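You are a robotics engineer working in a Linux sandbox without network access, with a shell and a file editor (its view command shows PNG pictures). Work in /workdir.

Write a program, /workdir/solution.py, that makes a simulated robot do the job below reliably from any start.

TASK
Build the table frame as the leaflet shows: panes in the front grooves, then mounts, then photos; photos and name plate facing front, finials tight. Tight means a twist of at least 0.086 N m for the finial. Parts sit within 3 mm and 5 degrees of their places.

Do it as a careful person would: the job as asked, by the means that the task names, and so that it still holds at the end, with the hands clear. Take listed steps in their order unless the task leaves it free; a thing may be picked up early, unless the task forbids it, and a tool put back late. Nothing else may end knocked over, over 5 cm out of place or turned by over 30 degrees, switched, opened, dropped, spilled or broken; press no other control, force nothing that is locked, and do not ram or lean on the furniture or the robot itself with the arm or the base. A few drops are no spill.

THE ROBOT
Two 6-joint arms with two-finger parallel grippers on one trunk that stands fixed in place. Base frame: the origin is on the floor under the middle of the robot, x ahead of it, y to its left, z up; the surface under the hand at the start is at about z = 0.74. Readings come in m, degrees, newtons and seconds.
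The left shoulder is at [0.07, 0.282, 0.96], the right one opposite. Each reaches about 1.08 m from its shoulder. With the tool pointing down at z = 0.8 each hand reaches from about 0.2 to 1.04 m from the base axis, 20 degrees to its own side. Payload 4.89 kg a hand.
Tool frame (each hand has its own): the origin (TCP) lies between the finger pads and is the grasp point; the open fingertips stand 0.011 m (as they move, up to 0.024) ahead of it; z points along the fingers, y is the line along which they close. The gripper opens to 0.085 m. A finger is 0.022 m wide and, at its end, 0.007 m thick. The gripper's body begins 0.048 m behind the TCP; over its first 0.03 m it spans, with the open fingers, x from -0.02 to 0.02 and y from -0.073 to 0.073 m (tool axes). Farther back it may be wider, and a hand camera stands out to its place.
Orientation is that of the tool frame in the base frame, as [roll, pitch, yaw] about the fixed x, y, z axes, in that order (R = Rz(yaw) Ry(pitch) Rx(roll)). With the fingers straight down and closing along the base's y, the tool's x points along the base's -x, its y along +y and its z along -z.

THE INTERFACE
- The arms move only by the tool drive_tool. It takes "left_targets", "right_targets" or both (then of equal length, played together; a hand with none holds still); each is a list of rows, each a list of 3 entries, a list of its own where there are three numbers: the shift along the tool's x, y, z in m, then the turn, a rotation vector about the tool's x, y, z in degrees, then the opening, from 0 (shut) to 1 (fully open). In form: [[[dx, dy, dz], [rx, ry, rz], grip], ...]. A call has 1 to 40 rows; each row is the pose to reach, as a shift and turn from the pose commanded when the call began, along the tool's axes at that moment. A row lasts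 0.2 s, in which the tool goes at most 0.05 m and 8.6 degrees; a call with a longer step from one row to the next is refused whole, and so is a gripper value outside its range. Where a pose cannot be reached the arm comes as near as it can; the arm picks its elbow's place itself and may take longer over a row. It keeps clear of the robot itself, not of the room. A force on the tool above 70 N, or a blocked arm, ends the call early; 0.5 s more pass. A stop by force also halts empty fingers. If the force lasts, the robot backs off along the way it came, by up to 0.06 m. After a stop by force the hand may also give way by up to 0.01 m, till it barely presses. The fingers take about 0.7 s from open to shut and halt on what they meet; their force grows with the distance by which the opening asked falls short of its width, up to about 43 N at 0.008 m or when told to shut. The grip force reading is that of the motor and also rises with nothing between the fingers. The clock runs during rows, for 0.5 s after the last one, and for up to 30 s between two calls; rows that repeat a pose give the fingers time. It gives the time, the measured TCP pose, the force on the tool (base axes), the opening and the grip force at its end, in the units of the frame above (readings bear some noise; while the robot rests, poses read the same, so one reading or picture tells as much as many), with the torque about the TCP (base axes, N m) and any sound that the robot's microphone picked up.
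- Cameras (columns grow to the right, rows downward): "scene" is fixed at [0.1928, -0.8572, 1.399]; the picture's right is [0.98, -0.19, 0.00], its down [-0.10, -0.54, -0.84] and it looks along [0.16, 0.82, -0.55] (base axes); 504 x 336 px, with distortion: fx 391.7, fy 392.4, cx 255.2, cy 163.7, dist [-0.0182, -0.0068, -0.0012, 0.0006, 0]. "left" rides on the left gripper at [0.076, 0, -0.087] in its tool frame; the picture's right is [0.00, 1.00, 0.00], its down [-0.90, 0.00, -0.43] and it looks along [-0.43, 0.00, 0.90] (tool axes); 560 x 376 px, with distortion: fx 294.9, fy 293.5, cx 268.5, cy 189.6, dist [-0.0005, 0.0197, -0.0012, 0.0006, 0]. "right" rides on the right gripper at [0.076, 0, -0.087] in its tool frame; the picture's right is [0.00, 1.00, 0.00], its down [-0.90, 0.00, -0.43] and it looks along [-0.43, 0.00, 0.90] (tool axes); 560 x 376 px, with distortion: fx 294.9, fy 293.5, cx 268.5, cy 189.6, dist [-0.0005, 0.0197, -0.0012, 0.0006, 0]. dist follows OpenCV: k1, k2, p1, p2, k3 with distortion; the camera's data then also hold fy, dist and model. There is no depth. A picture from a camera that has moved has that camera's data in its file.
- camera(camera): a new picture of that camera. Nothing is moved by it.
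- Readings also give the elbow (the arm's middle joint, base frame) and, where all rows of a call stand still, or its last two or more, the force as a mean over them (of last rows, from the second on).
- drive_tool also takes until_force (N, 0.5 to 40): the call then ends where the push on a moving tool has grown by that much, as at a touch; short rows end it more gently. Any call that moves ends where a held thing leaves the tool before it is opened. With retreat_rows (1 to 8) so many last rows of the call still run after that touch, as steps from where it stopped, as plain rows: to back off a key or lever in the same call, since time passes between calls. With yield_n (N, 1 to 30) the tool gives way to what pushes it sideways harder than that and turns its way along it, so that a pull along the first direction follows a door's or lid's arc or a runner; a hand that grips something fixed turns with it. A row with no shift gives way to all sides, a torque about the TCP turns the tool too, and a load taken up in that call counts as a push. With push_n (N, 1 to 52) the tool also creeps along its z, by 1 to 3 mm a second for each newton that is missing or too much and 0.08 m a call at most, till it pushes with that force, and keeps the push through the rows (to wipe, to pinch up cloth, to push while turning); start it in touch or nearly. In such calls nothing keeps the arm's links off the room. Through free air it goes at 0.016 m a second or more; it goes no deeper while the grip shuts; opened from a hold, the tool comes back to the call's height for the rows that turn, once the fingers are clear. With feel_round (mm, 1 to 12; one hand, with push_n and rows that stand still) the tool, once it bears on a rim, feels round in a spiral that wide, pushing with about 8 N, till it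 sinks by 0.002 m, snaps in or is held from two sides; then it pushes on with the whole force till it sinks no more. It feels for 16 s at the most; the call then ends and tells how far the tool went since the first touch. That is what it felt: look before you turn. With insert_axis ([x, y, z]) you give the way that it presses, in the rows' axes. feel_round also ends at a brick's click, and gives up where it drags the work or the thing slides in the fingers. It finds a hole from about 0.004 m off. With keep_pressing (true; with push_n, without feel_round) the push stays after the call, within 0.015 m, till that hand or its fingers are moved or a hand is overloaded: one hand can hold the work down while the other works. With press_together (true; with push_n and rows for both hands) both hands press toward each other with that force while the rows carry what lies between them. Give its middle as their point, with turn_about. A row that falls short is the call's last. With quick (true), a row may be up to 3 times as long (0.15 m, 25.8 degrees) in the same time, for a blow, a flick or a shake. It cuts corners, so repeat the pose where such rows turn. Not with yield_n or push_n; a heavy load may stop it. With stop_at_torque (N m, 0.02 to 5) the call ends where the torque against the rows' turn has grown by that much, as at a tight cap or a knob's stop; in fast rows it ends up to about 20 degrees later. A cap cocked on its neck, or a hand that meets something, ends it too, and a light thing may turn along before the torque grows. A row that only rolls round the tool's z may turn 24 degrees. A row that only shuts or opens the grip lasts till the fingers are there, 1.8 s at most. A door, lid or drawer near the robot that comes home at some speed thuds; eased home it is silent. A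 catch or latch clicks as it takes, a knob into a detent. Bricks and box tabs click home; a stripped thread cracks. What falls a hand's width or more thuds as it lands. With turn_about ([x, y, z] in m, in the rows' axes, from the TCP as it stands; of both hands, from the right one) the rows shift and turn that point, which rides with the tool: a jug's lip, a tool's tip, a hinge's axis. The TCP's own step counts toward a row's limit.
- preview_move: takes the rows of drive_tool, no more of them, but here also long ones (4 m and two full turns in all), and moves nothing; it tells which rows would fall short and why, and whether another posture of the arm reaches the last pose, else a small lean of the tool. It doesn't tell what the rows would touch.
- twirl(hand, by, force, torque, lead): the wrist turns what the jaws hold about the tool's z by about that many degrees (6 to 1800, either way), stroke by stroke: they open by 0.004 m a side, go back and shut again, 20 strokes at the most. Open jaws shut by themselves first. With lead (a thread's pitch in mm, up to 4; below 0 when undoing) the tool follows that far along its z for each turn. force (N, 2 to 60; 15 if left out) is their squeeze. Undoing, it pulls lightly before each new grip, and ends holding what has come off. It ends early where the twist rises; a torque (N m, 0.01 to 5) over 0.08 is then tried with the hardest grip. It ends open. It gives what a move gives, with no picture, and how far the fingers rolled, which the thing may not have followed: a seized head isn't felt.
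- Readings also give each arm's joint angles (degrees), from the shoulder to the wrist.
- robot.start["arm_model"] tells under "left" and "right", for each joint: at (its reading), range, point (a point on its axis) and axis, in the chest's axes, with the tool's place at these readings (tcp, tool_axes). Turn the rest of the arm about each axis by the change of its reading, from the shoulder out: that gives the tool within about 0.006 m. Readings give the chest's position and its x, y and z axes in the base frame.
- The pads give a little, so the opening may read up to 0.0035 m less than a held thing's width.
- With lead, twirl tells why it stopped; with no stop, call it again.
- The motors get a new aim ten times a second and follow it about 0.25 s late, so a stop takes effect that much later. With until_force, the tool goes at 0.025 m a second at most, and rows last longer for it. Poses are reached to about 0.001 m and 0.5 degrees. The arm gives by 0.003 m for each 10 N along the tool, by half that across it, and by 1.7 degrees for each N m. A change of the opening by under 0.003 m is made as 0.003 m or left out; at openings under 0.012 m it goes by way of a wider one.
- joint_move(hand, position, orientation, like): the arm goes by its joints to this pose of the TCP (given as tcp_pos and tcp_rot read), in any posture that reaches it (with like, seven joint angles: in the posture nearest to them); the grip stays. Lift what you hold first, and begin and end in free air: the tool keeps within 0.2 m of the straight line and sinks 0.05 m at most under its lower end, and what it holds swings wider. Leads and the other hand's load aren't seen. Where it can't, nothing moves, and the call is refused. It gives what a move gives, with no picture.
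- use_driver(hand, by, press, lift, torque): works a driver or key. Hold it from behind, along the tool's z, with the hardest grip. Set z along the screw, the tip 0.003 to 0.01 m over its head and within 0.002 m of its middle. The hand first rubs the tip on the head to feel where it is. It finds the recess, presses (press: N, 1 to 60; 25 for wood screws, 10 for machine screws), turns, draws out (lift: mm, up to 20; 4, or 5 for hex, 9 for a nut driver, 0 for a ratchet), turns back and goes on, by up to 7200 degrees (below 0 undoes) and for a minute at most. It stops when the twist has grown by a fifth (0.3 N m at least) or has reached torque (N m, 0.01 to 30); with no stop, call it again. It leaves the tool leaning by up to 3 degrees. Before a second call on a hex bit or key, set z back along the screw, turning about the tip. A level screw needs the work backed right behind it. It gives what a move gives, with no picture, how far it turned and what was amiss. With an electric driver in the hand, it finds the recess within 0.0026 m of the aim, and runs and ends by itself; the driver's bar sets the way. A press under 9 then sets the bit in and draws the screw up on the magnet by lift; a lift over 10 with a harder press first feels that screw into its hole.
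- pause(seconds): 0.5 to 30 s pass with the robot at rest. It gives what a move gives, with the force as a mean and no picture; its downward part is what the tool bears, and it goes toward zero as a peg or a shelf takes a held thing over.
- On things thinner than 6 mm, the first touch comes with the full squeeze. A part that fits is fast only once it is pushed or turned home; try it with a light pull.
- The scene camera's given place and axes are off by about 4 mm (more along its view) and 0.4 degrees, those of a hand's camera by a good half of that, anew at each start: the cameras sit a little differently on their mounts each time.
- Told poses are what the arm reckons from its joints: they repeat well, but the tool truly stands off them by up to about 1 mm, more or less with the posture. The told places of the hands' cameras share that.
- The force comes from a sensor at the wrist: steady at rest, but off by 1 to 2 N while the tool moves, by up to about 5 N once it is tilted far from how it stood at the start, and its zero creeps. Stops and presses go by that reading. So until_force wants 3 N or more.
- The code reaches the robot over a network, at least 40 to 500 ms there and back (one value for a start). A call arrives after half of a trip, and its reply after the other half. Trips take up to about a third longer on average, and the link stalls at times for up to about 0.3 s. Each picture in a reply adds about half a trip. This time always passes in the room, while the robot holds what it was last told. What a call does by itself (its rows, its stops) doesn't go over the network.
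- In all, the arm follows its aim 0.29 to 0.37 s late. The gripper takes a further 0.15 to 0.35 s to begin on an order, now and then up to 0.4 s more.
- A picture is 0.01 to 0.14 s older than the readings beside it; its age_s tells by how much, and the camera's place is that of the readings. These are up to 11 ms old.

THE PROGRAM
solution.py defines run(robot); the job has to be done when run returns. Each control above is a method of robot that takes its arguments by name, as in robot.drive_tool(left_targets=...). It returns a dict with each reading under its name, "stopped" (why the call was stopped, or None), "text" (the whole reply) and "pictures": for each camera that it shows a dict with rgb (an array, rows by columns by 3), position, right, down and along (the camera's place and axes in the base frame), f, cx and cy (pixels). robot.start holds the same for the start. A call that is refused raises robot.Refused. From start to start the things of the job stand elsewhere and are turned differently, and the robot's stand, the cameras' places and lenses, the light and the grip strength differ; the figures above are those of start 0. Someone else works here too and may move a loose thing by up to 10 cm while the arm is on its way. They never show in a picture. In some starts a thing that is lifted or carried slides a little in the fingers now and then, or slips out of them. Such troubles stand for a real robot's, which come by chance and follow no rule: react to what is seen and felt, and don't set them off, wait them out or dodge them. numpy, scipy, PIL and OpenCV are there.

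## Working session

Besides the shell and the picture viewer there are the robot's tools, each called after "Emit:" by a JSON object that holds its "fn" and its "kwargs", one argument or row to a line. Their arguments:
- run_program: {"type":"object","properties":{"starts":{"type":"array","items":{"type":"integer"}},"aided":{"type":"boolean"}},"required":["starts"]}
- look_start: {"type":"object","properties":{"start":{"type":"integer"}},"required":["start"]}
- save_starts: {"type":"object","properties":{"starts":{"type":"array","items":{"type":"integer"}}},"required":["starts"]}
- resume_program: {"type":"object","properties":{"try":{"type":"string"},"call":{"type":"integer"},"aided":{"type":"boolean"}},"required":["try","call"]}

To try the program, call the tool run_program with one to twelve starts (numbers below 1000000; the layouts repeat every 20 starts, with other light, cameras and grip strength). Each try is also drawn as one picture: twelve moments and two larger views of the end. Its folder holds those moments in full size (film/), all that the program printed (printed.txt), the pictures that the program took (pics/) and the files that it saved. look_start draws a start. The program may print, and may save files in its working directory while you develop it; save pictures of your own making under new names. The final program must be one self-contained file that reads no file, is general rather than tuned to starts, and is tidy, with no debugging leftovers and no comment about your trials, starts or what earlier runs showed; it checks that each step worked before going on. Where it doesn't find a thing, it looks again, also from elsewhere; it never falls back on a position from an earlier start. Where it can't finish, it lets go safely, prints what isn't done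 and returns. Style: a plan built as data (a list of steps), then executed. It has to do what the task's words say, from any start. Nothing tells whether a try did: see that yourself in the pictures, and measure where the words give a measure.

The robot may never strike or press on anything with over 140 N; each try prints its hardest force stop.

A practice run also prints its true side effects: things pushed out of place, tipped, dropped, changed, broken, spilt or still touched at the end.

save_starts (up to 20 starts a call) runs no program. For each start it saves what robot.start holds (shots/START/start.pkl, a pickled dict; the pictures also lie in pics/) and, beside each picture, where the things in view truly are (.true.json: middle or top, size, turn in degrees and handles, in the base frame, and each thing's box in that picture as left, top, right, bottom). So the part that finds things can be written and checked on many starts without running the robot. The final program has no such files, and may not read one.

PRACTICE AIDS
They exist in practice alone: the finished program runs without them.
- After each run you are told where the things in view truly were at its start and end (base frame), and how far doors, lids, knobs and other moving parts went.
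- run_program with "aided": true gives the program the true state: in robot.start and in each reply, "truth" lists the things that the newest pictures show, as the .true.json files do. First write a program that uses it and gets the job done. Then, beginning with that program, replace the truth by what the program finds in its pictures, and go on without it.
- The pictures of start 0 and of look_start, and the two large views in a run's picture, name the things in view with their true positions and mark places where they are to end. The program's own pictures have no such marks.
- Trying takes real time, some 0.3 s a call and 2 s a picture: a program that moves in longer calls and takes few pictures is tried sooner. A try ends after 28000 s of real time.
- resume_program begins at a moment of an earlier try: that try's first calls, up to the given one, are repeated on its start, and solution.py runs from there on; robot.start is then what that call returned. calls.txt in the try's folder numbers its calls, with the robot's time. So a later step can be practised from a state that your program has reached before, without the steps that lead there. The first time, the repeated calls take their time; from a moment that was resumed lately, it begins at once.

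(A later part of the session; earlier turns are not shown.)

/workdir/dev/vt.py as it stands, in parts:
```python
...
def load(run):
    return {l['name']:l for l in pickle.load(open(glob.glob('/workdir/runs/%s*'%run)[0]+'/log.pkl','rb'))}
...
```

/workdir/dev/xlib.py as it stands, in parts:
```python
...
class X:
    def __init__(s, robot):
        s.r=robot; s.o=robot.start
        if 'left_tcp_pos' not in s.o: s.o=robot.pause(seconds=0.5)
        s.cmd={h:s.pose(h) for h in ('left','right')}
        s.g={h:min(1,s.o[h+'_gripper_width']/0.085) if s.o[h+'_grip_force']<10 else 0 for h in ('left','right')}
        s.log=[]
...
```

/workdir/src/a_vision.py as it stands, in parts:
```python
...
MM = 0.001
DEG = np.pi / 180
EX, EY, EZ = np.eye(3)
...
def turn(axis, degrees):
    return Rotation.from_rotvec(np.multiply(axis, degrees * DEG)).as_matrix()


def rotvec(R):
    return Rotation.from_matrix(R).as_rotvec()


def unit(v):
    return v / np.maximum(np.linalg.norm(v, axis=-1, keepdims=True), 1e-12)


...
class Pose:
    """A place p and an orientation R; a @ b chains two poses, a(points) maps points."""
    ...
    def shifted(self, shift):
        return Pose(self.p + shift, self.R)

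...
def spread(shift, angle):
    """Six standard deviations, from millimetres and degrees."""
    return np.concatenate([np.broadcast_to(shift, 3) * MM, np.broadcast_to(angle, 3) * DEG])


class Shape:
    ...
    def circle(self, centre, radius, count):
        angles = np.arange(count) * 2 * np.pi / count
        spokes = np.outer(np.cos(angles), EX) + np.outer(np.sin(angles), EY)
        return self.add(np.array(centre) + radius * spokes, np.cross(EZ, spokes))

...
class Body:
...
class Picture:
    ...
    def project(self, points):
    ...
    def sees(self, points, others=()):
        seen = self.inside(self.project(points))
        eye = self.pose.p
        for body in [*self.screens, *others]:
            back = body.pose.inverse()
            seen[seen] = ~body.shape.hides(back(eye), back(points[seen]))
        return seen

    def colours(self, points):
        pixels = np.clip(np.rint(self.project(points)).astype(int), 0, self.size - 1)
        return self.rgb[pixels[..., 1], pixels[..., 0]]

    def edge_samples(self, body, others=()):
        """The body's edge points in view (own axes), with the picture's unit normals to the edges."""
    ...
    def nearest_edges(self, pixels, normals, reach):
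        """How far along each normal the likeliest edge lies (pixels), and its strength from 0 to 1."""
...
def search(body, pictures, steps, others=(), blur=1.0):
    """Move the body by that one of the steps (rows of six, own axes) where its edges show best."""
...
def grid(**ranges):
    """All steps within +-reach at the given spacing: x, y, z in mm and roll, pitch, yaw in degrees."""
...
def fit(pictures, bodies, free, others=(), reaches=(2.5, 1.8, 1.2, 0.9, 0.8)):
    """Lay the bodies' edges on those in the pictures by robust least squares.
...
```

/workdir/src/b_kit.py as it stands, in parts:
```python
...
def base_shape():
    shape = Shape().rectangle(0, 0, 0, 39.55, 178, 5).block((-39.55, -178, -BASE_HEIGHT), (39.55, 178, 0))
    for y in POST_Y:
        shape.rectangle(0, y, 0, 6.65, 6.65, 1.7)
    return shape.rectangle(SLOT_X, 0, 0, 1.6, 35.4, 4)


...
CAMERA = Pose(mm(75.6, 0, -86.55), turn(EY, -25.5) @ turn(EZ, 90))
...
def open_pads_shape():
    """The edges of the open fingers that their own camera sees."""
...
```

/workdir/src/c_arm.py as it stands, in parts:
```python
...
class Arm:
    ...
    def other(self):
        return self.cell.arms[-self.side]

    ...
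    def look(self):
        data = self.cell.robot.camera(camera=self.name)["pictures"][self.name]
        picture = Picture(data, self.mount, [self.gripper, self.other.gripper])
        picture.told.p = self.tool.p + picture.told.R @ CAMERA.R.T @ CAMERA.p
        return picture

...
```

```bash
cd /workdir; cat src/b_kit.py src/c_arm.py dev/mk.sh dev/rec.py dev/e3.py dev/vt.py
```

```text
# ---------------------------------------------------------------- the kit (mm; x to the back, y to the left)

BASE_HEIGHT = 30
POST_PITCH, POST_HEIGHT, TENON, STUD = 100, 130, 16, 20
GROOVE_PITCH = 6.65
SHEET_WIDTH, SHEET_HEIGHT = 88.9, 127
RAIL_HEIGHT = 12
SLOT_X, PLATE_HEIGHT = -27.7, 30
POST_Y = [POST_PITCH * (1.5 - i) for i in range(4)]


def base_shape():
    shape = Shape().rectangle(0, 0, 0, 39.55, 178, 5).block((-39.55, -178, -BASE_HEIGHT), (39.55, 178, 0))
    for y in POST_Y:
        shape.rectangle(0, y, 0, 6.65, 6.65, 1.7)
    return shape.rectangle(SLOT_X, 0, 0, 1.6, 35.4, 4)


def post_shape(double):
    """Origin at the shoulder above the tenon. An end post has its grooves toward -y."""
    walls = [-11.3] + [GROOVE_PITCH * i + side for i in (-1, 0, 1) for side in (-2, 2)] + [11.3]
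    comb = [(walls[0], -10)]
    for a, b in zip(walls[1:-1:2], walls[2::2]):
        comb += [(a, -10), (a, -5), (b, -5), (b, -10)]
    comb.append((walls[-1], -10))
    back = [(-x, -y) for x, y in comb] if double else [(11.3, 10), (-11.3, 10)]
    shape = Shape().prism(comb + back, 0, POST_HEIGHT, 1.6, 6.5)
    for a, b in zip(walls[::2], walls[1::2]):
        shape.block((a, -10, 0), (b, 10, POST_HEIGHT))
    shape.block((-11.3, -5, 0), (11.3, 5 if double else 10, POST_HEIGHT))
    shape.solid_box(6, 6, -TENON, 0, 2)
    return shape.block((-3, -3, POST_HEIGHT), (3, 3, POST_HEIGHT + STUD))


def photo_shape():
    return Shape().solid_box(1.5, SHEET_WIDTH / 2, 0, SHEET_HEIGHT, 2.5)


def pane_shape():
    return Shape().box(1.1, SHEET_WIDTH / 2, 0, SHEET_HEIGHT, 2.5)


def mount_shape(border=14):
    half, top = SHEET_WIDTH / 2, SHEET_HEIGHT
    shape = Shape().box(1.4, half, 0, top, 2.5)
    for x in (-1.4, 1.4):
        shape.loop([(x, border - half, border), (x, half - border, border),
                    (x, half - border, top - border), (x, border - half, top - border)], 4)
    for side in (-1, 1):
        shape.block((-1.4, side * half, 0), (1.4, side * (half - border), top))
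    return shape.block((-1.4, -half, 0), (1.4, half, border)).block((-1.4, -half, top - border), (1.4, half, top))


def rail_shape():
    shape = Shape().solid_box(13, 168, 0, RAIL_HEIGHT, 4)
    for y in POST_Y:
        shape.circle((0, y, RAIL_HEIGHT), 4, 20)
    return shape


def plate_shape():
    return Shape().solid_box(1, 35, 0, PLATE_HEIGHT, 1.5)


# ---------------------------------------------------------------- the gripper (mm, tool axes)

FULL_OPENING = 85
CAMERA = Pose(mm(75.6, 0, -86.55), turn(EY, -25.5) @ turn(EZ, 90))


def fingertip(opening):
    """How far the fingertips stand ahead of the TCP: they swing forward as they shut."""
    return np.sqrt(57 ** 2 - (opening / 2 - 3.5) ** 2) - 31.5 - 1.4 * (1 - opening / FULL_OPENING) + 0.9


def gripper_shape(opening):
    tip, half = fingertip(opening), opening / 2
    shape = Shape().block((-38, -43, -300), (38, 43, -62)).block((60, -22, -125), (95, 22, -98))
    for side in (-1, 1):
        shape.block((-12, side * (half - 0.3), tip + 1), (12, side * (half + 15), tip - 40))
        shape.block((-20, side * half, tip - 36), (20, side * (half + 35), -90))
        shape.block((-12, side * half, tip - 45), (12, side * 75, -90))
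    return shape


def open_pads_shape():
    """The edges of the open fingers that their own camera sees."""
    shape = Shape()
    for side in (-1, 1):
        for x, y in ((11, 43.96), (11, 49.03), (-11.07, 42.6)):
            shape.line((x, side * y, -24), (x, side * y, 6), 2)
        shape.line((-7, side * 42.6, 11.12), (7, side * 42.6, 11.12), 2)
        shape.line((11, side * 45, -26.5), (11, side * 48.6, -26.5), 1)
    return shape


# ---------------------------------------------------------------- the arms

class Trouble(Exception):
    """A step did not work out."""


def pointing(yaw=0.0, lean=0.0):
    """Fingers down, the camera looking along yaw; lean tips the fingers forward, away from the camera."""
    return turn(EZ, yaw) @ np.diag([-1.0, 1.0, -1.0]) @ turn(EY, -lean)


def heading(R):
    """The yaw of an orientation made by pointing()."""
    return np.arctan2(-R[0, 1], R[1, 1]) / DEG


def wrap(degrees):
    return (degrees + 180) % 360 - 180


class Arm:
    def __init__(self, cell, name):
        self.cell, self.name = cell, name
        self.side = 1 if name == "left" else -1
        self.mount = Body("mount", None, Pose())
        self.aim = self.tool
        self.opening = FULL_OPENING

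    def reading(self, key):
        return np.array(self.cell.readings[f"{self.name}_{key}"], float)

    @property
    def other(self):
        return self.cell.arms[-self.side]

    @property
    def tool(self):
        angles = self.reading("tcp_rot")
        return Pose(self.reading("tcp_pos"), Rotation.from_euler("xyz", angles, degrees=True).as_matrix())

    @property
    def width(self):
        return float(self.reading("gripper_width")) / MM

    @property
    def force(self):
        return self.reading("ft_force")

    @property
    def gripper(self):
        return Body("gripper", gripper_shape(self.width), self.tool)

    def call(self, control, **arguments):
        reply = getattr(self.cell.robot, control)(**arguments)
        self.cell.readings = reply
        return reply

    def drive(self, poses, **options):
        """Run through these poses, one a row. Returns why it stopped early, or None."""
        for first in range(0, len(poses), 40):
            batch = poses[first:first + 40]
            steps = [self.aim.step_to(pose) for pose in batch]
            rows = [[s[:3].tolist(), (s[3:] / DEG).tolist(), self.opening / FULL_OPENING] for s in steps]
            stopped = self.call("drive_tool", **{f"{self.name}_targets": rows}, **options)["stopped"]
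            if stopped:
                self.aim = self.tool
                return stopped
            self.aim = batch[-1]
        return None

    def move(self, *targets, step=40, rest=1, **options):
        """Straight lines through the targets, at most step millimetres a row."""
        poses, last = [], self.aim
        for target in targets:
            change = last.step_to(target)
            rows = int(max(np.linalg.norm(change[:3]) / (step * MM), np.linalg.norm(change[3:]) / (8 * DEG))) + 1
            poses += [last.nudged(change * (i + 1) / rows) for i in range(rows)]
            last = target
        return self.drive(poses + [last] * rest, **options)

    def shift(self, x=0.0, y=0.0, z=0.0, **options):
        return self.move(self.aim.shifted(mm(x, y, z)), **options)

    def grip(self, opening):
        self.opening = opening
        return self.drive([self.aim] * 2)

    def azimuth(self, place):
        """The yaw at which the last joint is in the middle of its range, with the hand at this place."""
        x, y = place[0] - 0.06, place[1] - 0.42 * self.side
        return (np.arctan2(y, x) + self.side * np.arcsin(min(0.13 / np.hypot(x, y), 1))) / DEG

    def go(self, target, height=None):
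        """Move in free air: up to the height, across without winding the wrist past its stop, and down."""
        start = self.aim = self.tool
        top = max(start.p[2], target.p[2], height or 0)
        raised = [Pose([*pose.p[:2], top], pose.R) for pose in (start, target)]
        yaws = [self.azimuth(p.p) + wrap(heading(p.R) - self.azimuth(p.p)) for p in (start, target)]
        ways = [raised[0]] if top - start.p[2] > 2 * MM else []
        if abs(yaws[1] - yaws[0]) > 120:
            self.move(*ways, Pose((raised[0].p + raised[1].p) / 2, pointing(np.mean(yaws))), rest=0)
            ways = []
        stopped = self.move(*ways, *([raised[1]] if top - target.p[2] > 2 * MM else []), target)
        error = self.tool.step_to(target)
        if stopped or np.linalg.norm(error[:3]) > 5 * MM or np.linalg.norm(error[3:]) > 2 * DEG:
            raise Trouble(f"the {self.name} arm did not get where it was sent ({stopped or 'it fell short'})")

    def look(self):
        data = self.cell.robot.camera(camera=self.name)["pictures"][self.name]
        picture = Picture(data, self.mount, [self.gripper, self.other.gripper])
        picture.told.p = self.tool.p + picture.told.R @ CAMERA.R.T @ CAMERA.p
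        return picture

    def look_from(self, eye, yaw, lean, height=None):
        R = pointing(yaw, lean)
        self.go(Pose(eye - R @ CAMERA.p, R), height)
        return self.look()
#!/bin/bash
cd /workdir; cat src/[a-c]_*.py dev/rec.py dev/$1.py > solution.py


import pickle as _pk, time as _tm
class Rec:
    def __init__(s, r):
        s.r=r; s.start=r.start; s.Refused=r.Refused; s.log=[('start',{},s.strip(r.start))]; s.t0=_tm.time(); s.n=0
    def strip(s,o):
        o=dict(o); o['pictures']={c:{k:v for k,v in p.items() if k!='rgb'} for c,p in o.get('pictures',{}).items()}; return o
    def __getattr__(s,name):
        f=getattr(s.r,name)
        def g(**kw):
            o=f(**kw); s.n+=1
            s.log.append((name,kw,s.strip(o)))
            if name not in('camera','preview_move') and VERBOSE:
                h=kw.get('hand') or ('left' if 'left_targets' in kw else 'right')
                extra=[l for l in o['text'].split('\n') if not l.startswith(('left','right','chest','clock'))]
                print('   #%d %s %s t=%.0f rt=%.0f'%(s.n,name[:5],h[0],o['clock'],_tm.time()-s.t0),np.round(np.array(o[h+'_tcp_pos'])*1000,1),o[h+'_tcp_rot'],'F',o[h+'_ft_force'],'T',o[h+'_ft_torque'],'w',o[h+'_gripper_width'],o[h+'_grip_force'],' | '.join(extra))
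            return o
        return g
    def save(s): _pk.dump(s.log,open('log.pkl','wb'))
VERBOSE=True
np.set_printoptions(precision=2, suppress=True, linewidth=170)
def st(s): return np.concatenate([s[:3]*1000,s[3:]/DEG])
def pp(P): return np.concatenate([P.p*1000,rotvec(P.R)/DEG])
class Cell:
    def __init__(s,robot):
        s.robot=robot; s.readings=robot.start; s.arms={1:Arm(s,'left'),-1:Arm(s,'right')}
def run(robot):
    r=Rec(robot); c=Cell(r)
    y0=[t for t in robot.start['truth'] if t['name']=='name plate'][0]['centre'][1]
    try:
        c.arms[1].go(Pose([0.42,0.36,1.12],pointing()))
        for arm in (c.arms[-1],c.arms[1]):
            s=arm.side
            arm.look_from(np.array([0.40,0.0+0.08*s,1.24]),0,-20)
            arm.look_from(np.array([0.40,y0+0.03*s,1.06]),0,-10)
            arm.look_from(np.array([0.46,y0+0.13*s,1.06]),-90*s,0)
            arm.look_from(np.array([0.30,y0+0.12*s,1.06]),-35*s,15)
            for dx,dy,yaw,lean in ((0.23,0.25,10,5),(0.23,0.40,-10,5),(0.36,0.42,-20,0),(0.36,0.25,20,0)):
                arm.look_from(np.array([dx,y0+dy*s,1.10]),yaw*s,lean)
            arm.go(Pose([0.42,y0+0.40*s,1.12],pointing()))
    finally: r.save()
import sys; sys.path.insert(0,'/workdir/src')
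from a_vision import *
import pickle,glob
np.set_printoptions(precision=3, suppress=True, linewidth=170)
def load(run):
    return {l['name']:l for l in pickle.load(open(glob.glob('/workdir/runs/%s*'%run)[0]+'/log.pkl','rb'))}
def tool_of(read,h): return Pose(read[h+'_tcp_pos'],Rotation.from_euler('xyz',read[h+'_tcp_rot'],degrees=True).as_matrix())
def draw(p,bodies,z=2,others=(),crop=None):
    im=cv2.resize(p.rgb[:,:,::-1].astype(np.uint8),None,fx=z,fy=z,interpolation=cv2.INTER_CUBIC)
    for b in bodies:
        pts,n=p.edge_samples(b,[*bodies,*others])
        if not len(pts): continue
        uv=p.project(b.pose(pts)); off,st=p.nearest_edges(uv,n,0.8)
        for (u,v),o,s in zip((uv+.5)*z-.5,off,st):
            cv2.circle(im,(int(round(u*8)),int(round(v*8))),8,(0,255,0) if abs(o)<0.9 and s>0.5 else (0,0,255),-1,cv2.LINE_AA,3)
    if crop: im=im[int(crop[1]*z):int(crop[3]*z),int(crop[0]*z):int(crop[2]*z)]
    return im
def sheet(ims,out='a',cols=2):
    ims=list(ims)
    while len(ims)%cols: ims.append(ims[0]*0)
    cv2.imwrite('/workdir/v/%s.png'%out,np.vstack([np.hstack(ims[i:i+cols]) for i in range(0,len(ims),cols)]))
def st(s): return np.concatenate([s[:3]*1000,s[3:]/DEG])
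def pp(P): return np.concatenate([P.p*1000,rotvec(P.R)/DEG])
def dimfit(make,d0,items,others=()):
    """items: (picture, pose); returns the update of the dimensions (mm)"""
    d0=np.array(d0,float); A=np.eye(len(d0))*0.01; b=np.zeros(len(d0)); s0=make(d0)
    Js=[(make(d0+1e-6*e).points-s0.points)/1e-6 for e in np.eye(len(d0))]
    for p,pose in items:
        W=pose(s0.points); seen=p.sees(W,[Body('',s0,pose),*others])
        uv=p.project(W); al=p.project(pose(s0.points+MM*s0.tangents))-uv; seen&=np.linalg.norm(al,axis=1)>.15
        if not seen.any(): continue
        n=unit(al[seen])[:,::-1]*(1,-1); off,s=p.nearest_edges(uv[seen],n,1.5)
        J=np.array([((p.project(pose(s0.points+0.01*j))-uv)[seen]*n).sum(1)/0.01 for j in Js]).T
        w=s/(1+(off/0.8)**2)**2; A+=J.T@(J*w[:,None]); b+=J.T@(w*off)
    return d0+np.linalg.solve(A,b)
```

```bash
cd /workdir; ls runs/005_start0 runs/005_start0/pics; cat > dev/replay.py <<'E'
import sys; sys.path.insert(0,'/workdir/dev')
import pickle,glob,cv2,numpy as np,os
def loadlog(folder):
    folder=glob.glob('/workdir/runs/%s'%folder)[0]
    log=pickle.load(open(folder+'/log.pkl','rb'))
    files=sorted(f for f in glob.glob(folder+'/pics/*.png'))
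    return log,files
E
python3 - <<'E'
import sys; sys.path.insert(0,'/workdir/dev')
from replay import *
log,files=loadlog('005_start0'); print([os.path.basename(f) for f in files]); print([(l[0],list(l[2]['pictures'])) for l in log])
ims=[cv2.imread(f) for f in files[3:]]
for k in (0,1):
    x=ims[8*k:8*k+8]+[ims[0]*0]
    cv2.imwrite('/workdir/v/a%d.png'%k,np.vstack([np.hstack(x[i:i+3]) for i in range(0,9,3)]))
E
```

```text
runs/005_start0:
calls.txt
film
film.png
log.pkl
pics
printed.txt
solution.py

runs/005_start0/pics:
000_left.json
000_left.png
000_right.json
000_right.png
000_scene.json
000_scene.png
004_right.json
004_right.png
006_right.json
006_right.png
009_right.json
009_right.png
011_right.json
011_right.png
014_right.json
014_right.png
016_right.json
016_right.png
018_right.json
018_right.png
021_right.json
021_right.png
025_left.json
025_left.png
028_left.json
028_left.png
030_left.json
030_left.png
033_left.json
033_left.png
035_left.json
035_left.png
038_left.json
038_left.png
040_left.json
040_left.png
043_left.json
043_left.png
['000_left.png', '000_right.png', '000_scene.png', '004_right.png', '006_right.png', '009_right.png', '011_right.png', '014_right.png', '016_right.png', '018_right.png', '021_right.png', '025_left.png', '028_left.png', '030_left.png', '033_left.png', '035_left.png', '038_left.png', '040_left.png', '043_left.png']
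[('start', ['scene', 'right', 'left']), ('drive_tool', []), ('drive_tool', []), ('camera', ['right']), ('drive_tool', []), ('camera', ['right']), ('drive_tool', []), ('camera', ['right']), ('drive_tool', []), ('camera', ['right']), ('drive_tool', []), ('camera', ['right']), ('drive_tool', []), ('camera', ['right']), ('drive_tool', []), ('camera', ['right']), ('drive_tool', []), ('camera', ['right']), ('drive_tool', []), ('drive_tool', []), ('camera', ['left']), ('drive_tool', []), ('camera', ['left']), ('drive_tool', []), ('camera', ['left']), ('drive_tool', []), ('camera', ['left']), ('drive_tool', []), ('camera', ['left']), ('drive_tool', []), ('camera', ['left']), ('drive_tool', []), ('camera', ['left']), ('drive_tool', []), ('camera', ['left']), ('drive_tool', [])]
```

View /workdir/v/a0.png

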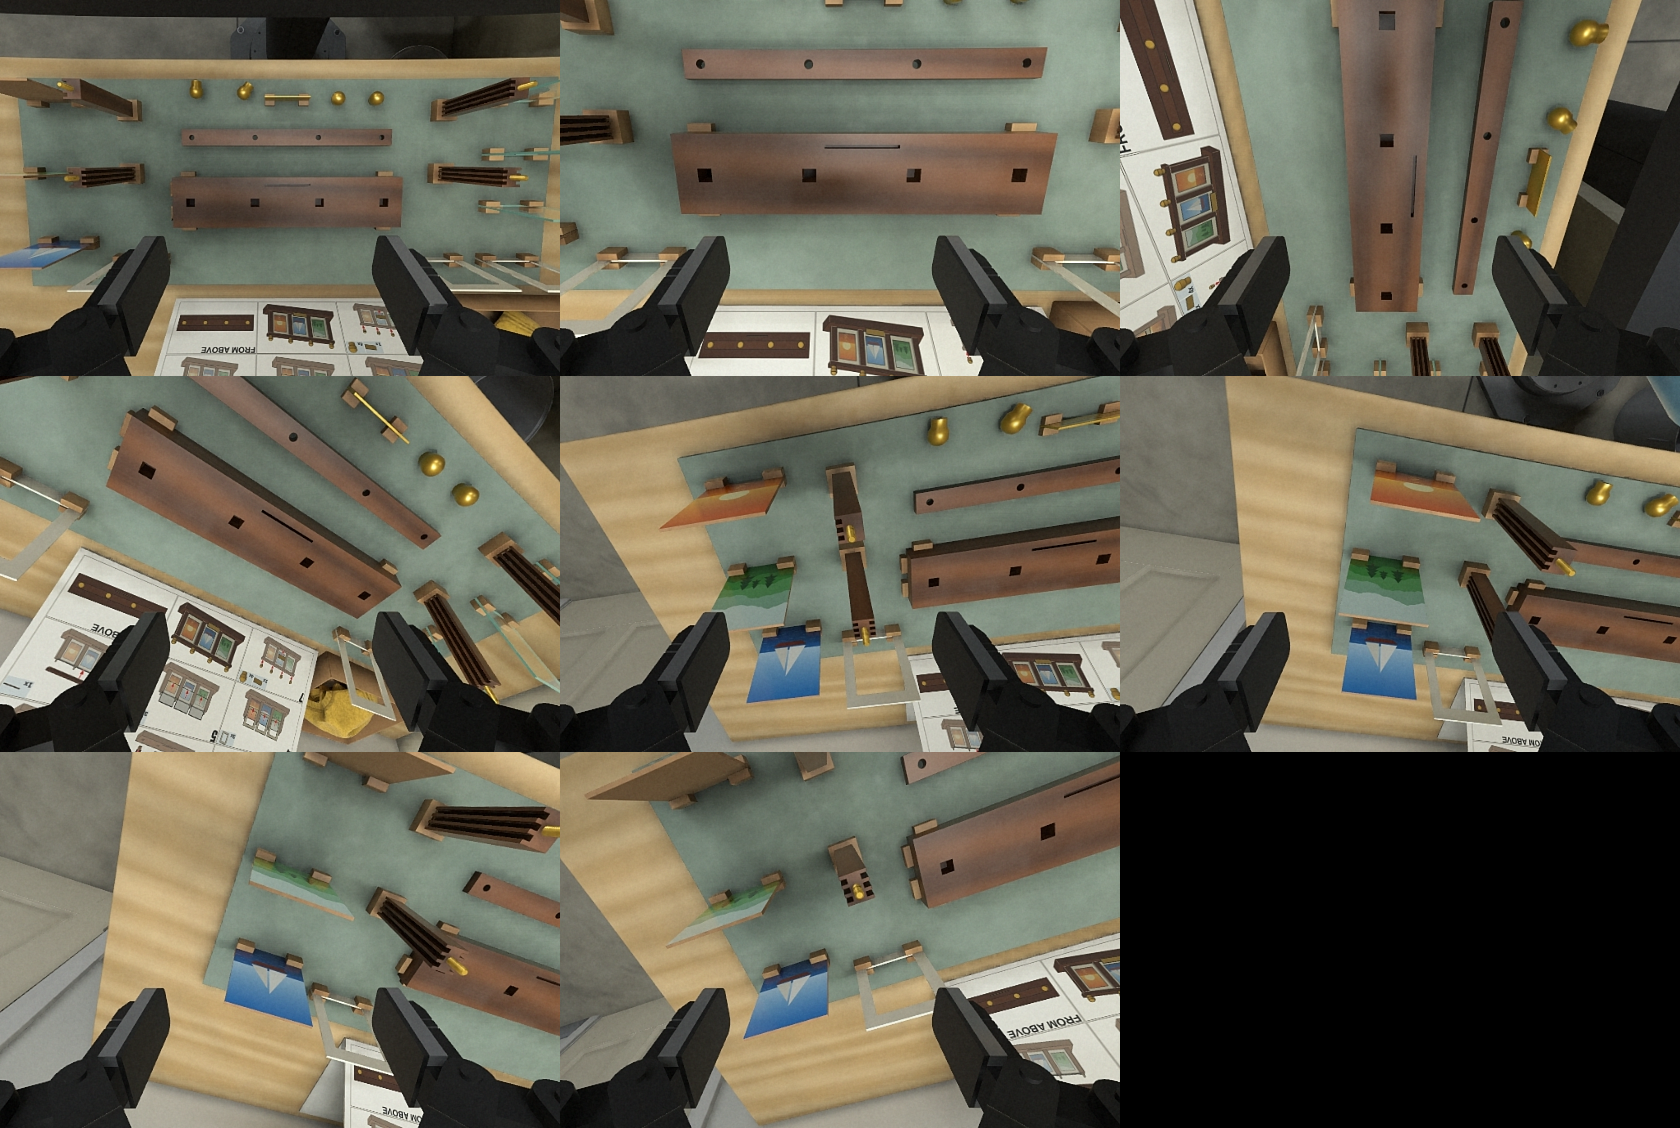

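View /workdir/v/a1.png

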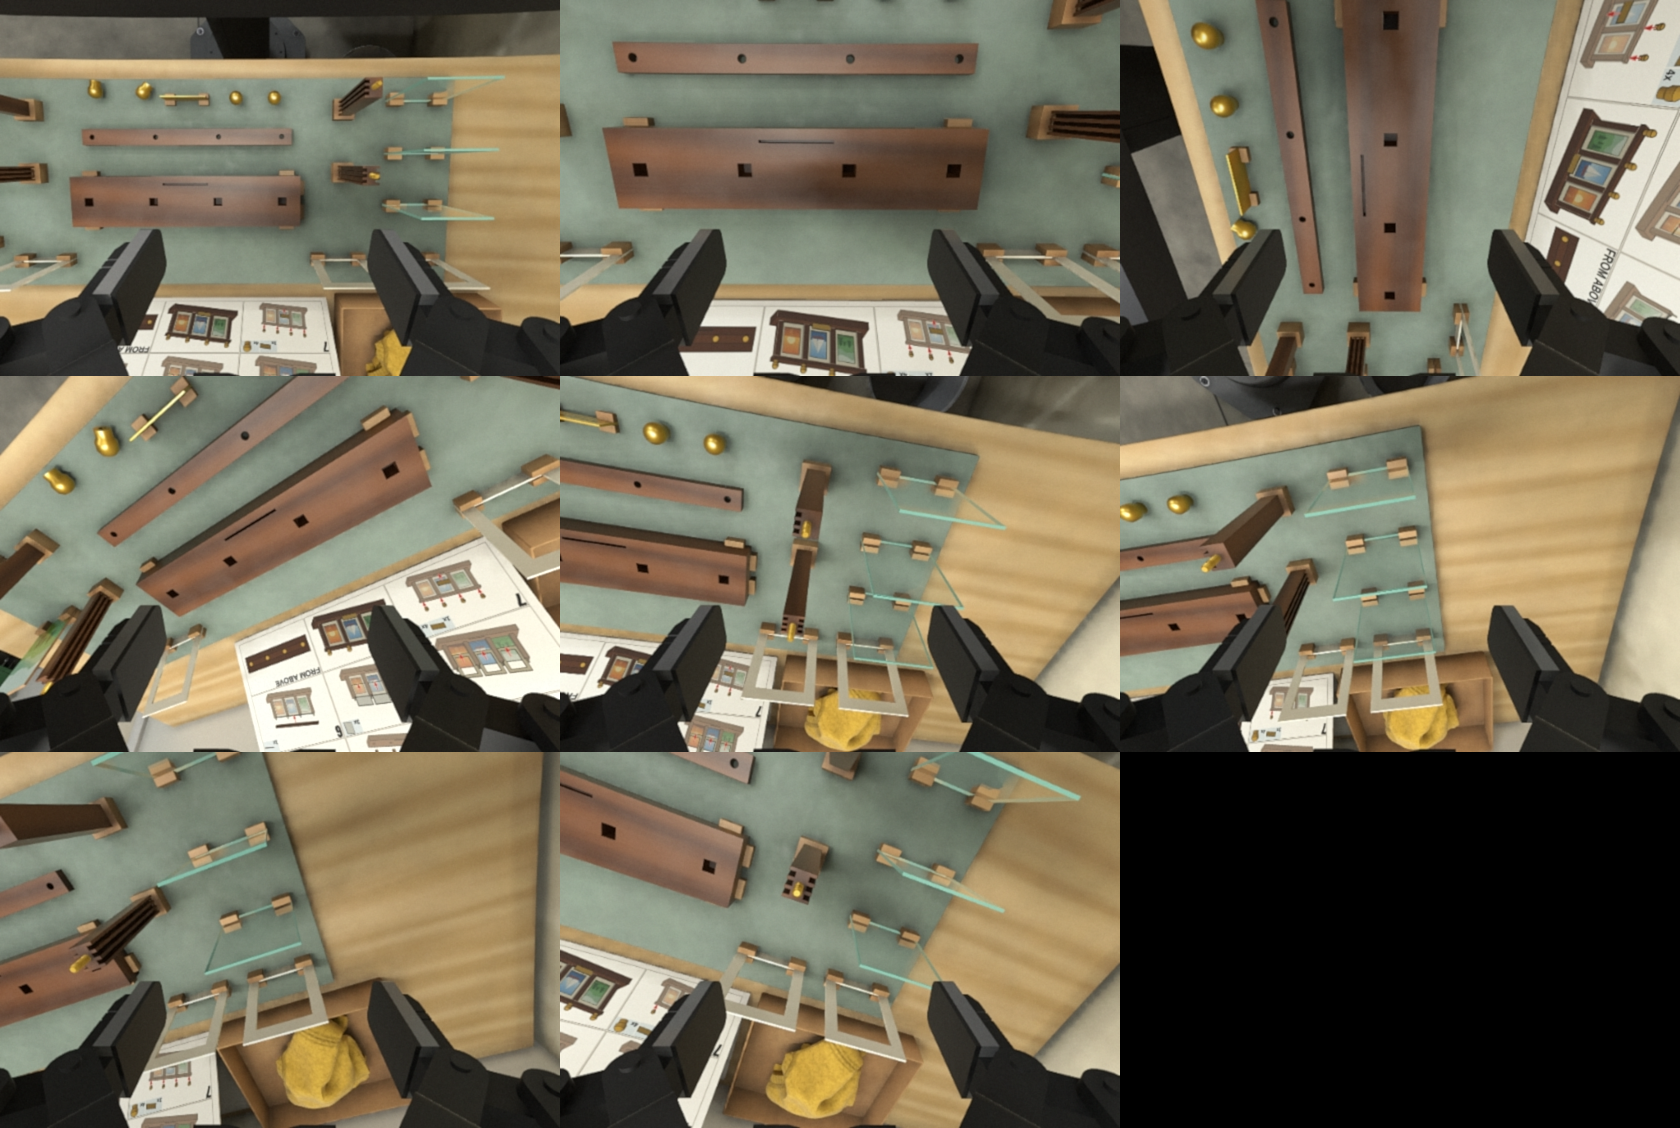

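```bash
cd /workdir; python3 - <<'E'
import pickle,json,glob
import numpy as np
for s in range(20):
    f=glob.glob('shots/%d/pics/*scene*.true.json'%s)
    T={}
    for g in glob.glob('shots/%d/pics/*.true.json'%s):
        d=json.load(open(g))
        if isinstance(d,dict): d=d.get('things',d)
        for t in d:
            T[(t['name'],tuple(t.get('centre',t.get('top'))))]=t
    if s in(0,):
        for t in T.values(): print(t)
E
```

```text
{'name': 'end post', 'centre': [0.317, 0.2, 0.835], 'size': [0.02, 0.023, 0.166], 'yaw': -90.0, 'tilt': 0, 'foot_top_z': [0.752, 0.918]}
{'name': 'double grooved post', 'centre': [0.417, 0.2, 0.835], 'size': [0.02, 0.023, 0.166], 'yaw': -90.0, 'tilt': 0, 'foot_top_z': [0.752, 0.918]}
{'name': 'double grooved post', 'centre': [0.417, -0.3, 0.835], 'size': [0.02, 0.023, 0.166], 'yaw': -90.0, 'tilt': 0, 'foot_top_z': [0.752, 0.918]}
{'name': 'end post', 'centre': [0.317, -0.3, 0.835], 'size': [0.02, 0.023, 0.166], 'yaw': -90.0, 'tilt': 0, 'foot_top_z': [0.752, 0.918]}
{'name': 'small pane', 'centre': [0.302, 0.315, 0.815], 'size': [0.089, 0.002, 0.127], 'yaw': -90.0, 'tilt': 0, 'foot_top_z': [0.752, 0.879]}
{'name': 'small window mount', 'centre': [0.562, 0.315, 0.815], 'size': [0.089, 0.003, 0.127], 'yaw': -90.0, 'tilt': 0, 'foot_top_z': [0.752, 0.879], 'box': [185, 37, 315, 45]}
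{'name': 'hill photo', 'centre': [0.417, -0.422, 0.815], 'size': [0.089, 0.003, 0.127], 'yaw': -90.0, 'tilt': 0, 'foot_top_z': [0.752, 0.879]}
{'name': 'small pane', 'centre': [0.387, 0.315, 0.815], 'size': [0.089, 0.002, 0.127], 'yaw': -90.0, 'tilt': 0, 'foot_top_z': [0.752, 0.879]}
{'name': 'small window mount', 'centre': [0.562, 0.195, 0.815], 'size': [0.089, 0.003, 0.127], 'yaw': -90.0, 'tilt': 0, 'foot_top_z': [0.752, 0.879], 'box': [5, 34, 186, 45]}
{'name': 'boat photo', 'centre': [0.532, -0.408, 0.815], 'size': [0.089, 0.003, 0.127], 'yaw': -90.0, 'tilt': 0, 'foot_top_z': [0.752, 0.879]}
{'name': 'small pane', 'centre': [0.472, 0.315, 0.815], 'size': [0.089, 0.002, 0.127], 'yaw': -90.0, 'tilt': 0, 'foot_top_z': [0.752, 0.879]}
{'name': 'small window mount', 'centre': [0.562, -0.29, 0.815], 'size': [0.089, 0.003, 0.127], 'yaw': -90.0, 'tilt': 0, 'foot_top_z': [0.752, 0.879]}
{'name': 'sunset photo', 'centre': [0.302, -0.408, 0.815], 'size': [0.089, 0.003, 0.127], 'yaw': -90.0, 'tilt': 0, 'foot_top_z': [0.752, 0.879]}
{'name': 'top rail', 'centre': [0.359, -0.05, 0.758], 'size': [0.336, 0.026, 0.012], 'yaw': -90.0, 'tilt': 0, 'foot_top_z': [0.752, 0.764]}
{'name': 'name plate', 'centre': [0.299, -0.05, 0.767], 'size': [0.07, 0.002, 0.03], 'yaw': -90.0, 'tilt': 0, 'foot_top_z': [0.752, 0.782]}
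{'name': 'finial', 'centre': [0.299, 0.09, 0.765], 'size': [0.021, 0.021, 0.026], 'yaw': -90.0, 'tilt': 0, 'foot_top_z': [0.752, 0.778]}
```

```bash
cd /workdir; cat > dev/replay.py <<'E'
import sys; sys.path.insert(0,'/workdir/dev')
import pickle,glob,os,time,json
for _f in sorted(glob.glob('/workdir/src/[a-y]_*.py')):
    exec(compile(open(_f).read(),_f,'exec'))
np.set_printoptions(precision=2, suppress=True, linewidth=170)
def st(s): return np.concatenate([s[:3]*1000,s[3:]/DEG])
def pp(P): return np.concatenate([P.p*1000,rotvec(P.R)/DEG])
class _C: pass
def loadlog(folder):
    """returns log, list of pictures (with .arm, .call, .tool, .truth), cell"""
    folder=glob.glob('/workdir/runs/%s'%folder)[0]
    log=pickle.load(open(folder+'/log.pkl','rb'))
    files=[f for f in sorted(glob.glob(folder+'/pics/*.png'),key=lambda f:int(os.path.basename(f).split('_')[0])) if not os.path.basename(f).startswith('000')]
    cell=_C(); cell.readings=log[0][2]; cell.robot=_C(); cell.arms={1:Arm(cell,'left'),-1:Arm(cell,'right')}
    pics=[]; k=0
    for i,(name,kw,o) in enumerate(log):
        if name=='camera':
            h=kw['camera']; f=files[k]; k+=1; assert h in f,(h,f)
            if h=='scene': continue
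            data=dict(o['pictures'][h]); data['rgb']=cv2.imread(f)[:,:,::-1]
            cell.robot.camera=lambda camera: {**cell.readings,'pictures':{h:data}}
            arm=cell.arms[1 if h=='left' else -1]
            p=arm.look(); p.arm=arm; p.call=i; p.tool=arm.tool; p.other_tool=arm.other.tool; p.truth=o.get('truth'); p.file=f; pics.append(p)
        elif 'left_tcp_pos' in o: cell.readings=o
    return log,pics,cell
def draw(p,bodies,z=2,others=(),crop=None):
    im=cv2.resize(p.rgb[:,:,::-1].astype(np.uint8),None,fx=z,fy=z,interpolation=cv2.INTER_CUBIC)
    for b in bodies:
        pts,n=p.edge_samples(b,[*bodies,*others])
        if not len(pts): continue
        uv=p.project(b.pose(pts)); off,s_=p.nearest_edges(uv,n,0.8)
        for (u,v),o,s in zip((uv+.5)*z-.5,off,s_):
            cv2.circle(im,(int(round(u*8)),int(round(v*8))),8,(0,255,0) if abs(o)<0.9 and s>0.5 else (0,0,255),-1,cv2.LINE_AA,3)
    if crop is not None: im=im[int(crop[1]*z):int(crop[3]*z),int(crop[0]*z):int(crop[2]*z)]
    return im
def around(p,point,bodies=(),r=40,z=5,others=()):
    u,v=np.rint(p.project(np.array(point))).astype(int); u=np.clip(u,r,p.size[0]-r); v=np.clip(v,r,p.size[1]-r)
    return draw(p,list(bodies),z,others,(u-r,v-r,u+r,v+r))
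def sheet(ims,out='a',cols=2):
    ims=list(ims)
    while len(ims)%cols: ims.append(ims[0]*0)
    cv2.imwrite('/workdir/v/%s.png'%out,np.vstack([np.hstack(ims[i:i+cols]) for i in range(0,len(ims),cols)]))
def dimfit(make,d0,items,others=()):
    d0=np.array(d0,float); A=np.eye(len(d0))*0.01; b=np.zeros(len(d0)); s0=make(d0)
    Js=[(make(d0+1e-6*e).points-s0.points)/1e-6 for e in np.eye(len(d0))]
    for p,pose in items:
        W=pose(s0.points); seen=p.sees(W,[Body('',s0,pose),*others])
        uv=p.project(W); al=p.project(pose(s0.points+MM*s0.tangents))-uv; seen&=np.linalg.norm(al,axis=1)>.15
        if not seen.any(): continue
        n=unit(al[seen])[:,::-1]*(1,-1); off,s=p.nearest_edges(uv[seen],n,1.5)
        J=np.array([((p.project(pose(s0.points+0.01*j))-uv)[seen]*n).sum(1)/0.01 for j in Js]).T
        w=s/(1+(off/0.8)**2)**2; A+=J.T@(J*w[:,None]); b+=J.T@(w*off)
    return d0+np.linalg.solve(A,b)
E
cat dev/t4.py dev/t5.py; python3 - <<'E'
import sys; sys.path.insert(0,'/workdir/dev')
from replay import *
log,pics,cell=loadlog('005_start0'); print(len(pics)); print([k for k in log[3][2]]); print(log[3][2]['text'])
E
```

```text
from vt import *
D=load('003')
def fingers(w):
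    s=Shape()
    for k in (-1,1): s.block((-13,k*(w/2-2),-30),(13,k*(w/2+18),14)); s.block((-22,k*20,-80),(22,k*80,-25))
    return s
def base(d):
    hx,hy,m,pitch,sx,sw,sl,h=d
    s=Shape().rectangle(0,0,0,hx,hy,4.1).block((-hx,-hy,-h),(hx,hy,0))
    for k in(-1.5,-.5,.5,1.5): s.rectangle(0,k*pitch,0,m,m,2.3)
    s.rectangle(sx,0,0,sw,sl,3.1)
    return s
def pads(d):
    y=42.6; t0,t1,z0,z1,xf=d; x=11; s=Shape()
    for k in(-1,1):
        s.line((x,k*(y+t0),-24),(x,k*(y+t0),7),2).line((x,k*(y+t1),-24),(x,k*(y+t1),7),2).line((xf,k*y,-24),(xf,k*y,6),2)
        s.line((-7,k*y,z1),(7,k*y,z1),2).line((x,k*(y+2.5),z0),(x,k*(y+6),z0),1)
    return s
N=Pose(mm(75.6,0,-86.55),Rotation.from_rotvec(np.array([-20,-20,88.4])*DEG).as_matrix())
for var in 'AB':
    mount=Body('m',None,Pose()); P={}
    for k,v in D.items():
        if k in('base0','base90','base150','base-90','mort','slot','epost','dpost','dpost2','epost0'):
            T=tool_of(v['read'],'right'); p=P[k]=Picture(v['pic'],mount,[Body('f',fingers(85),T)])
            if var=='B': p.told.p=T.p+p.told.R@N.R.T@N.p
    d=np.array([39.55,178,6.65,100,-27.65,1.6,35.5,28])
    B=Body('base',base(d),Pose([0.462,-0.05,0.78]))
    for it in range(3):
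        free={B:spread([5,5,5],[.001,.001,1]),mount:spread(3,.4)}
        for p in P.values(): p.slack.pose=Pose(); free[p.slack]=spread(.3,.05)
        sh=fit(list(P.values()),[B],free)[B]
    print(var,sh,pp(B.pose),pp(mount.pose))
    for k,p in P.items(): print(k,pp(p.slack.pose), p.told.R@p.slack.pose.p*1000)
    for k in('base0','base90','base-90','epost'):
        p=P[k]; p.screens=[]; p.slack.pose=Pose()
        F=Body('',pads([1.36,6.43,-26.5,11.12,-11.07]),p.told@N.inverse()); F0=F.pose
        search(F,[p],grid(x=(3,.5),y=(3,.5),z=(3,1)))
        print(fit([p],[F],{F:spread(3,.01)})[F],st(F0.step_to(F.pose)))
print(dimfit(base,d,[(p,B.pose) for p in P.values()]))
from vt import *
D=load('004')
def fingers(w):
    s=Shape()
    for k in (-1,1): s.block((-13,k*(w/2-2),-30),(13,k*(w/2+18),14)); s.block((-22,k*20,-80),(22,k*80,-25))
    return s
def base(d):
    hx,hy,m,pitch,sx,sw,sl,h=d
    s=Shape().rectangle(0,0,0,hx,hy,4.1).block((-hx,-hy,-h),(hx,hy,0))
    for k in(-1.5,-.5,.5,1.5): s.rectangle(0,k*pitch,0,m,m,2.3)
    s.rectangle(sx,0,0,sw,sl,3.1)
    return s
N=Pose(mm(75.6,0,-86.55),Rotation.from_rotvec(np.array([-20,-20,88.4])*DEG).as_matrix())
mount=Body('m',None,Pose().nudged(np.r_[mm(-1.55,.75,-.9),np.array([.3,.2,-.1])*DEG]))
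d=np.array([39.55,178,6.65,100,-27.65,1.6,35.5,28])
for k,v in D.items():
    if k[0] in 'df':
        T=tool_of(v['read'],'right'); p=Picture(v['pic'],mount,[Body('f',fingers(85),T)])
        dd=(p.told.p-(T.p+p.told.R@N.R.T@N.p))*1000
        B=Body('base',base(d),Pose([0.462,-0.05,0.782]))
        search(B,[p],grid(x=(3,1),y=(3,1)))
        fit([p],[B],{B:spread([5,5,.1],[.001,.001,1])})
        print(k,T.p*1000,dd,pp(B.pose))
16
['stopped', 'text', 'taken', 'truth', 'pictures']
taken
```

```bash
cd /workdir; cat > src/d_find.py <<'E'


# ---------------------------------------------------------------- finding things

def level_grid(x_range, y_range, z, spacing):
    xs, ys = (np.arange(low, high, spacing * MM) for low, high in (x_range, y_range))
    return np.stack(np.broadcast_arrays(xs[:, None], ys[None, :], z), axis=-1)


def redness(colours):
    return (colours[..., 0] - colours[..., 1]) / (colours.sum(axis=-1) + 30)


def find_board(pictures, width, length, z, others=()):
    """The pose at which a dark red board of this size (mm), with its top near z, stands out best."""
    spacing, rim = 2, 12
    points = level_grid((0.1, 0.9), (-0.6, 0.6), z, spacing)
    total, views = np.zeros(points.shape[:2], np.float32), np.zeros(points.shape[:2], np.float32)
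    for picture in pictures:
        seen = picture.sees(points.reshape(-1, 3), others).reshape(views.shape)
        total += seen * np.clip(redness(picture.colours(points)), 0, 0.1)
        views += seen
    red = np.where(views > 0, total / np.maximum(views, 1), 0.05).astype(np.float32)
    reach = round((length / 2 + 2 * rim) / spacing)
    offsets = np.stack(np.mgrid[-reach:reach + 1, -reach:reach + 1], axis=-1) * spacing
    best = (-1, None)
    for yaw in np.arange(-45, 45.1, 1.5):
        beyond = (np.abs(offsets @ turn(EZ, yaw)[:2, :2]) - (width / 2, length / 2)).max(axis=-1)
        inside, ring = beyond < 0, (beyond > 0) & (beyond < rim)
        score = cv2.filter2D(red, -1, (inside / inside.sum() - ring / ring.sum()).astype(np.float32))
        if score.max() > best[0]:
            best = score.max(), Pose(points[np.unravel_index(score.argmax(), score.shape)], turn(EZ, yaw))
    return best[1] if best[0] > 0.03 else None


def calibrate(base, pictures):
    """Fit the camera mounts: their places from the open fingers, their axes from views of the base."""
    firsts = list({picture.mount: picture for picture in reversed(pictures)}.values())
    for _ in range(3):
        for picture in firsts:
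            tool = Pose(picture.told.p - picture.told.R @ CAMERA.R.T @ CAMERA.p, picture.told.R @ CAMERA.R.T)
            pads, screens = Body("pads", open_pads_shape(), tool), picture.screens
            picture.screens, picture.slack.pose = [], Pose()
            search(pads, [picture], grid(x=(5, 0.5), y=(5, 0.5), z=(5, 1)))
            fit([picture], [pads], {pads: spread(3, 0.001)})
            picture.mount.pose = picture.mount.pose.shifted(picture.told.R.T @ (tool.p - pads.pose.p))
            picture.screens = screens
        search(base, pictures, grid(x=(6, 1.5), y=(6, 1.5), z=(9, 3), yaw=(1, 0.5)), blur=1.5)
        free = {base: spread(5, [0.001, 0.001, 1])}
        for picture in pictures:
            picture.slack.pose = Pose()
            free.update({picture.mount: spread(0.3, 0.4), picture.slack: spread(0.4, 0.05)})
        share = fit(pictures, [base], free, reaches=(3.5, 2.5, 1.8, 1.2, 0.9, 0.8))[base]
    return share
E
cat > dev/t6.py <<'E'
from replay import *
for s in (0,2,4,11):
    log,pics,cell=loadlog('005_start%d'%s)
    t=time.time()
    P=find_board([pics[0]],79,356,0.78); print(pp(P),time.time()-t)
    base=Body('base',base_shape(),P)
    print(calibrate(base,pics[1:4]+pics[9:12]),pp(base.pose),time.time()-t)
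    for a in cell.arms.values(): print(a.name,pp(a.mount.pose))
    for p in pics[1:4]+pics[9:12]: print('   ',pp(p.slack.pose))
    P=find_board([pics[0]],26,336,0.764); print('rail',pp(P),[(t['centre'],t['yaw']) for t in log[0][2]['truth'] if t['name']=='top rail'])
E
cd dev; python3 t6.py
```

```text
[464. -50. 780.   0.   0.   0.] 0.8557658195495605
0.940842042855881 [461.64 -50.62 785.2    0.    -0.     0.02] 3.452624559402466
left [ 0.94  3.11 -1.07  0.06 -0.04 -0.1 ]
right [-1.35  0.85 -0.8   0.17  0.27 -0.15]
    [-0.01 -0.23 -0.21  0.01 -0.02 -0.01]
    [0.31 0.17 0.05 0.02 0.02 0.01]
    [ 0.09  0.53  0.52 -0.03  0.   -0.  ]
    [ 0.06 -0.3  -0.39  0.02  0.   -0.02]
    [-0.22  0.31  0.26 -0.01 -0.01 -0.02]
    [ 0.1   0.36  0.7  -0.01  0.01  0.04]
rail [360. -50. 764.   0.   0.   0.] [([0.359, -0.05, 0.758], -90.0)]
[464. -98. 780.   0.   0.   0.] 0.7857553958892822
0.9251722272809919 [ 461.42 -100.52  785.31   -0.     -0.      0.03] 3.303349494934082
left [-0.66 -1.74  0.4   0.03  0.09 -0.04]
right [-1.12 -0.61  1.5   0.01 -0.19  0.18]
    [ 0.09 -0.47 -0.62  0.04  0.01  0.01]
    [ 0.03  0.38  0.21 -0.01  0.01 -0.01]
    [-0.03  0.48  0.55 -0.03 -0.01 -0.  ]
    [ 0.04 -0.34 -0.58  0.02 -0.    0.01]
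    [-0.15  0.25  0.69 -0.   -0.   -0.03]
    [ 0.02  0.4   0.75 -0.02  0.    0.02]
rail [ 360. -102.  764.    0.    0.    0.] [([0.359, -0.1, 0.758], -90.0)]
[462. -50. 780.   0.   0.   0.] 0.7153480052947998
0.9439072847844125 [461.29 -49.57 784.6    0.    -0.     0.37] 3.1142666339874268
left [ 0.63 -0.93 -0.76 -0.24  0.19 -0.55]
right [-1.16 -1.81 -0.28 -0.28  0.27 -0.39]
    [ 0.16 -0.44 -0.07  0.03 -0.01 -0.03]
    [ 0.19  0.45  0.47 -0.02  0.01  0.02]
    [ 0.05  0.34  0.52 -0.02  0.    0.01]
    [-0.31 -0.59 -0.77  0.05 -0.05 -0.03]
    [ 0.55  0.48  0.25 -0.04  0.05 -0.01]
    [-0.01  0.29  0.41 -0.01  0.01  0.03]
rail [386.  -12.  764.    0.    0.    4.5] [([0.385, -0.013, 0.758], 94.0)]
[460.   0. 780.   0.   0.   0.] 0.7669050693511963
0.919186514621991 [461.91  -0.16 785.07   0.    -0.     0.  ] 3.2873544692993164
left [ 0.87  0.01  2.   -0.28  0.24 -0.12]
right [-0.84 -0.23 -4.25 -0.35  0.08  0.02]
    [ 0.24 -0.38 -0.35  0.03  0.01  0.01]
    [ 0.04  0.28  0.37 -0.02  0.   -0.  ]
    [-0.14  0.38  0.35 -0.02 -0.01 -0.01]
    [-0.1  -0.45 -0.46  0.04 -0.01  0.02]
    [-0.12  0.33  0.25 -0.01  0.   -0.02]
    [ 0.11  0.4   0.67 -0.03  0.01  0.01]
rail [380. -42. 764.   0.   0.   3.] [([0.378, -0.042, 0.758], -87.0)]
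```

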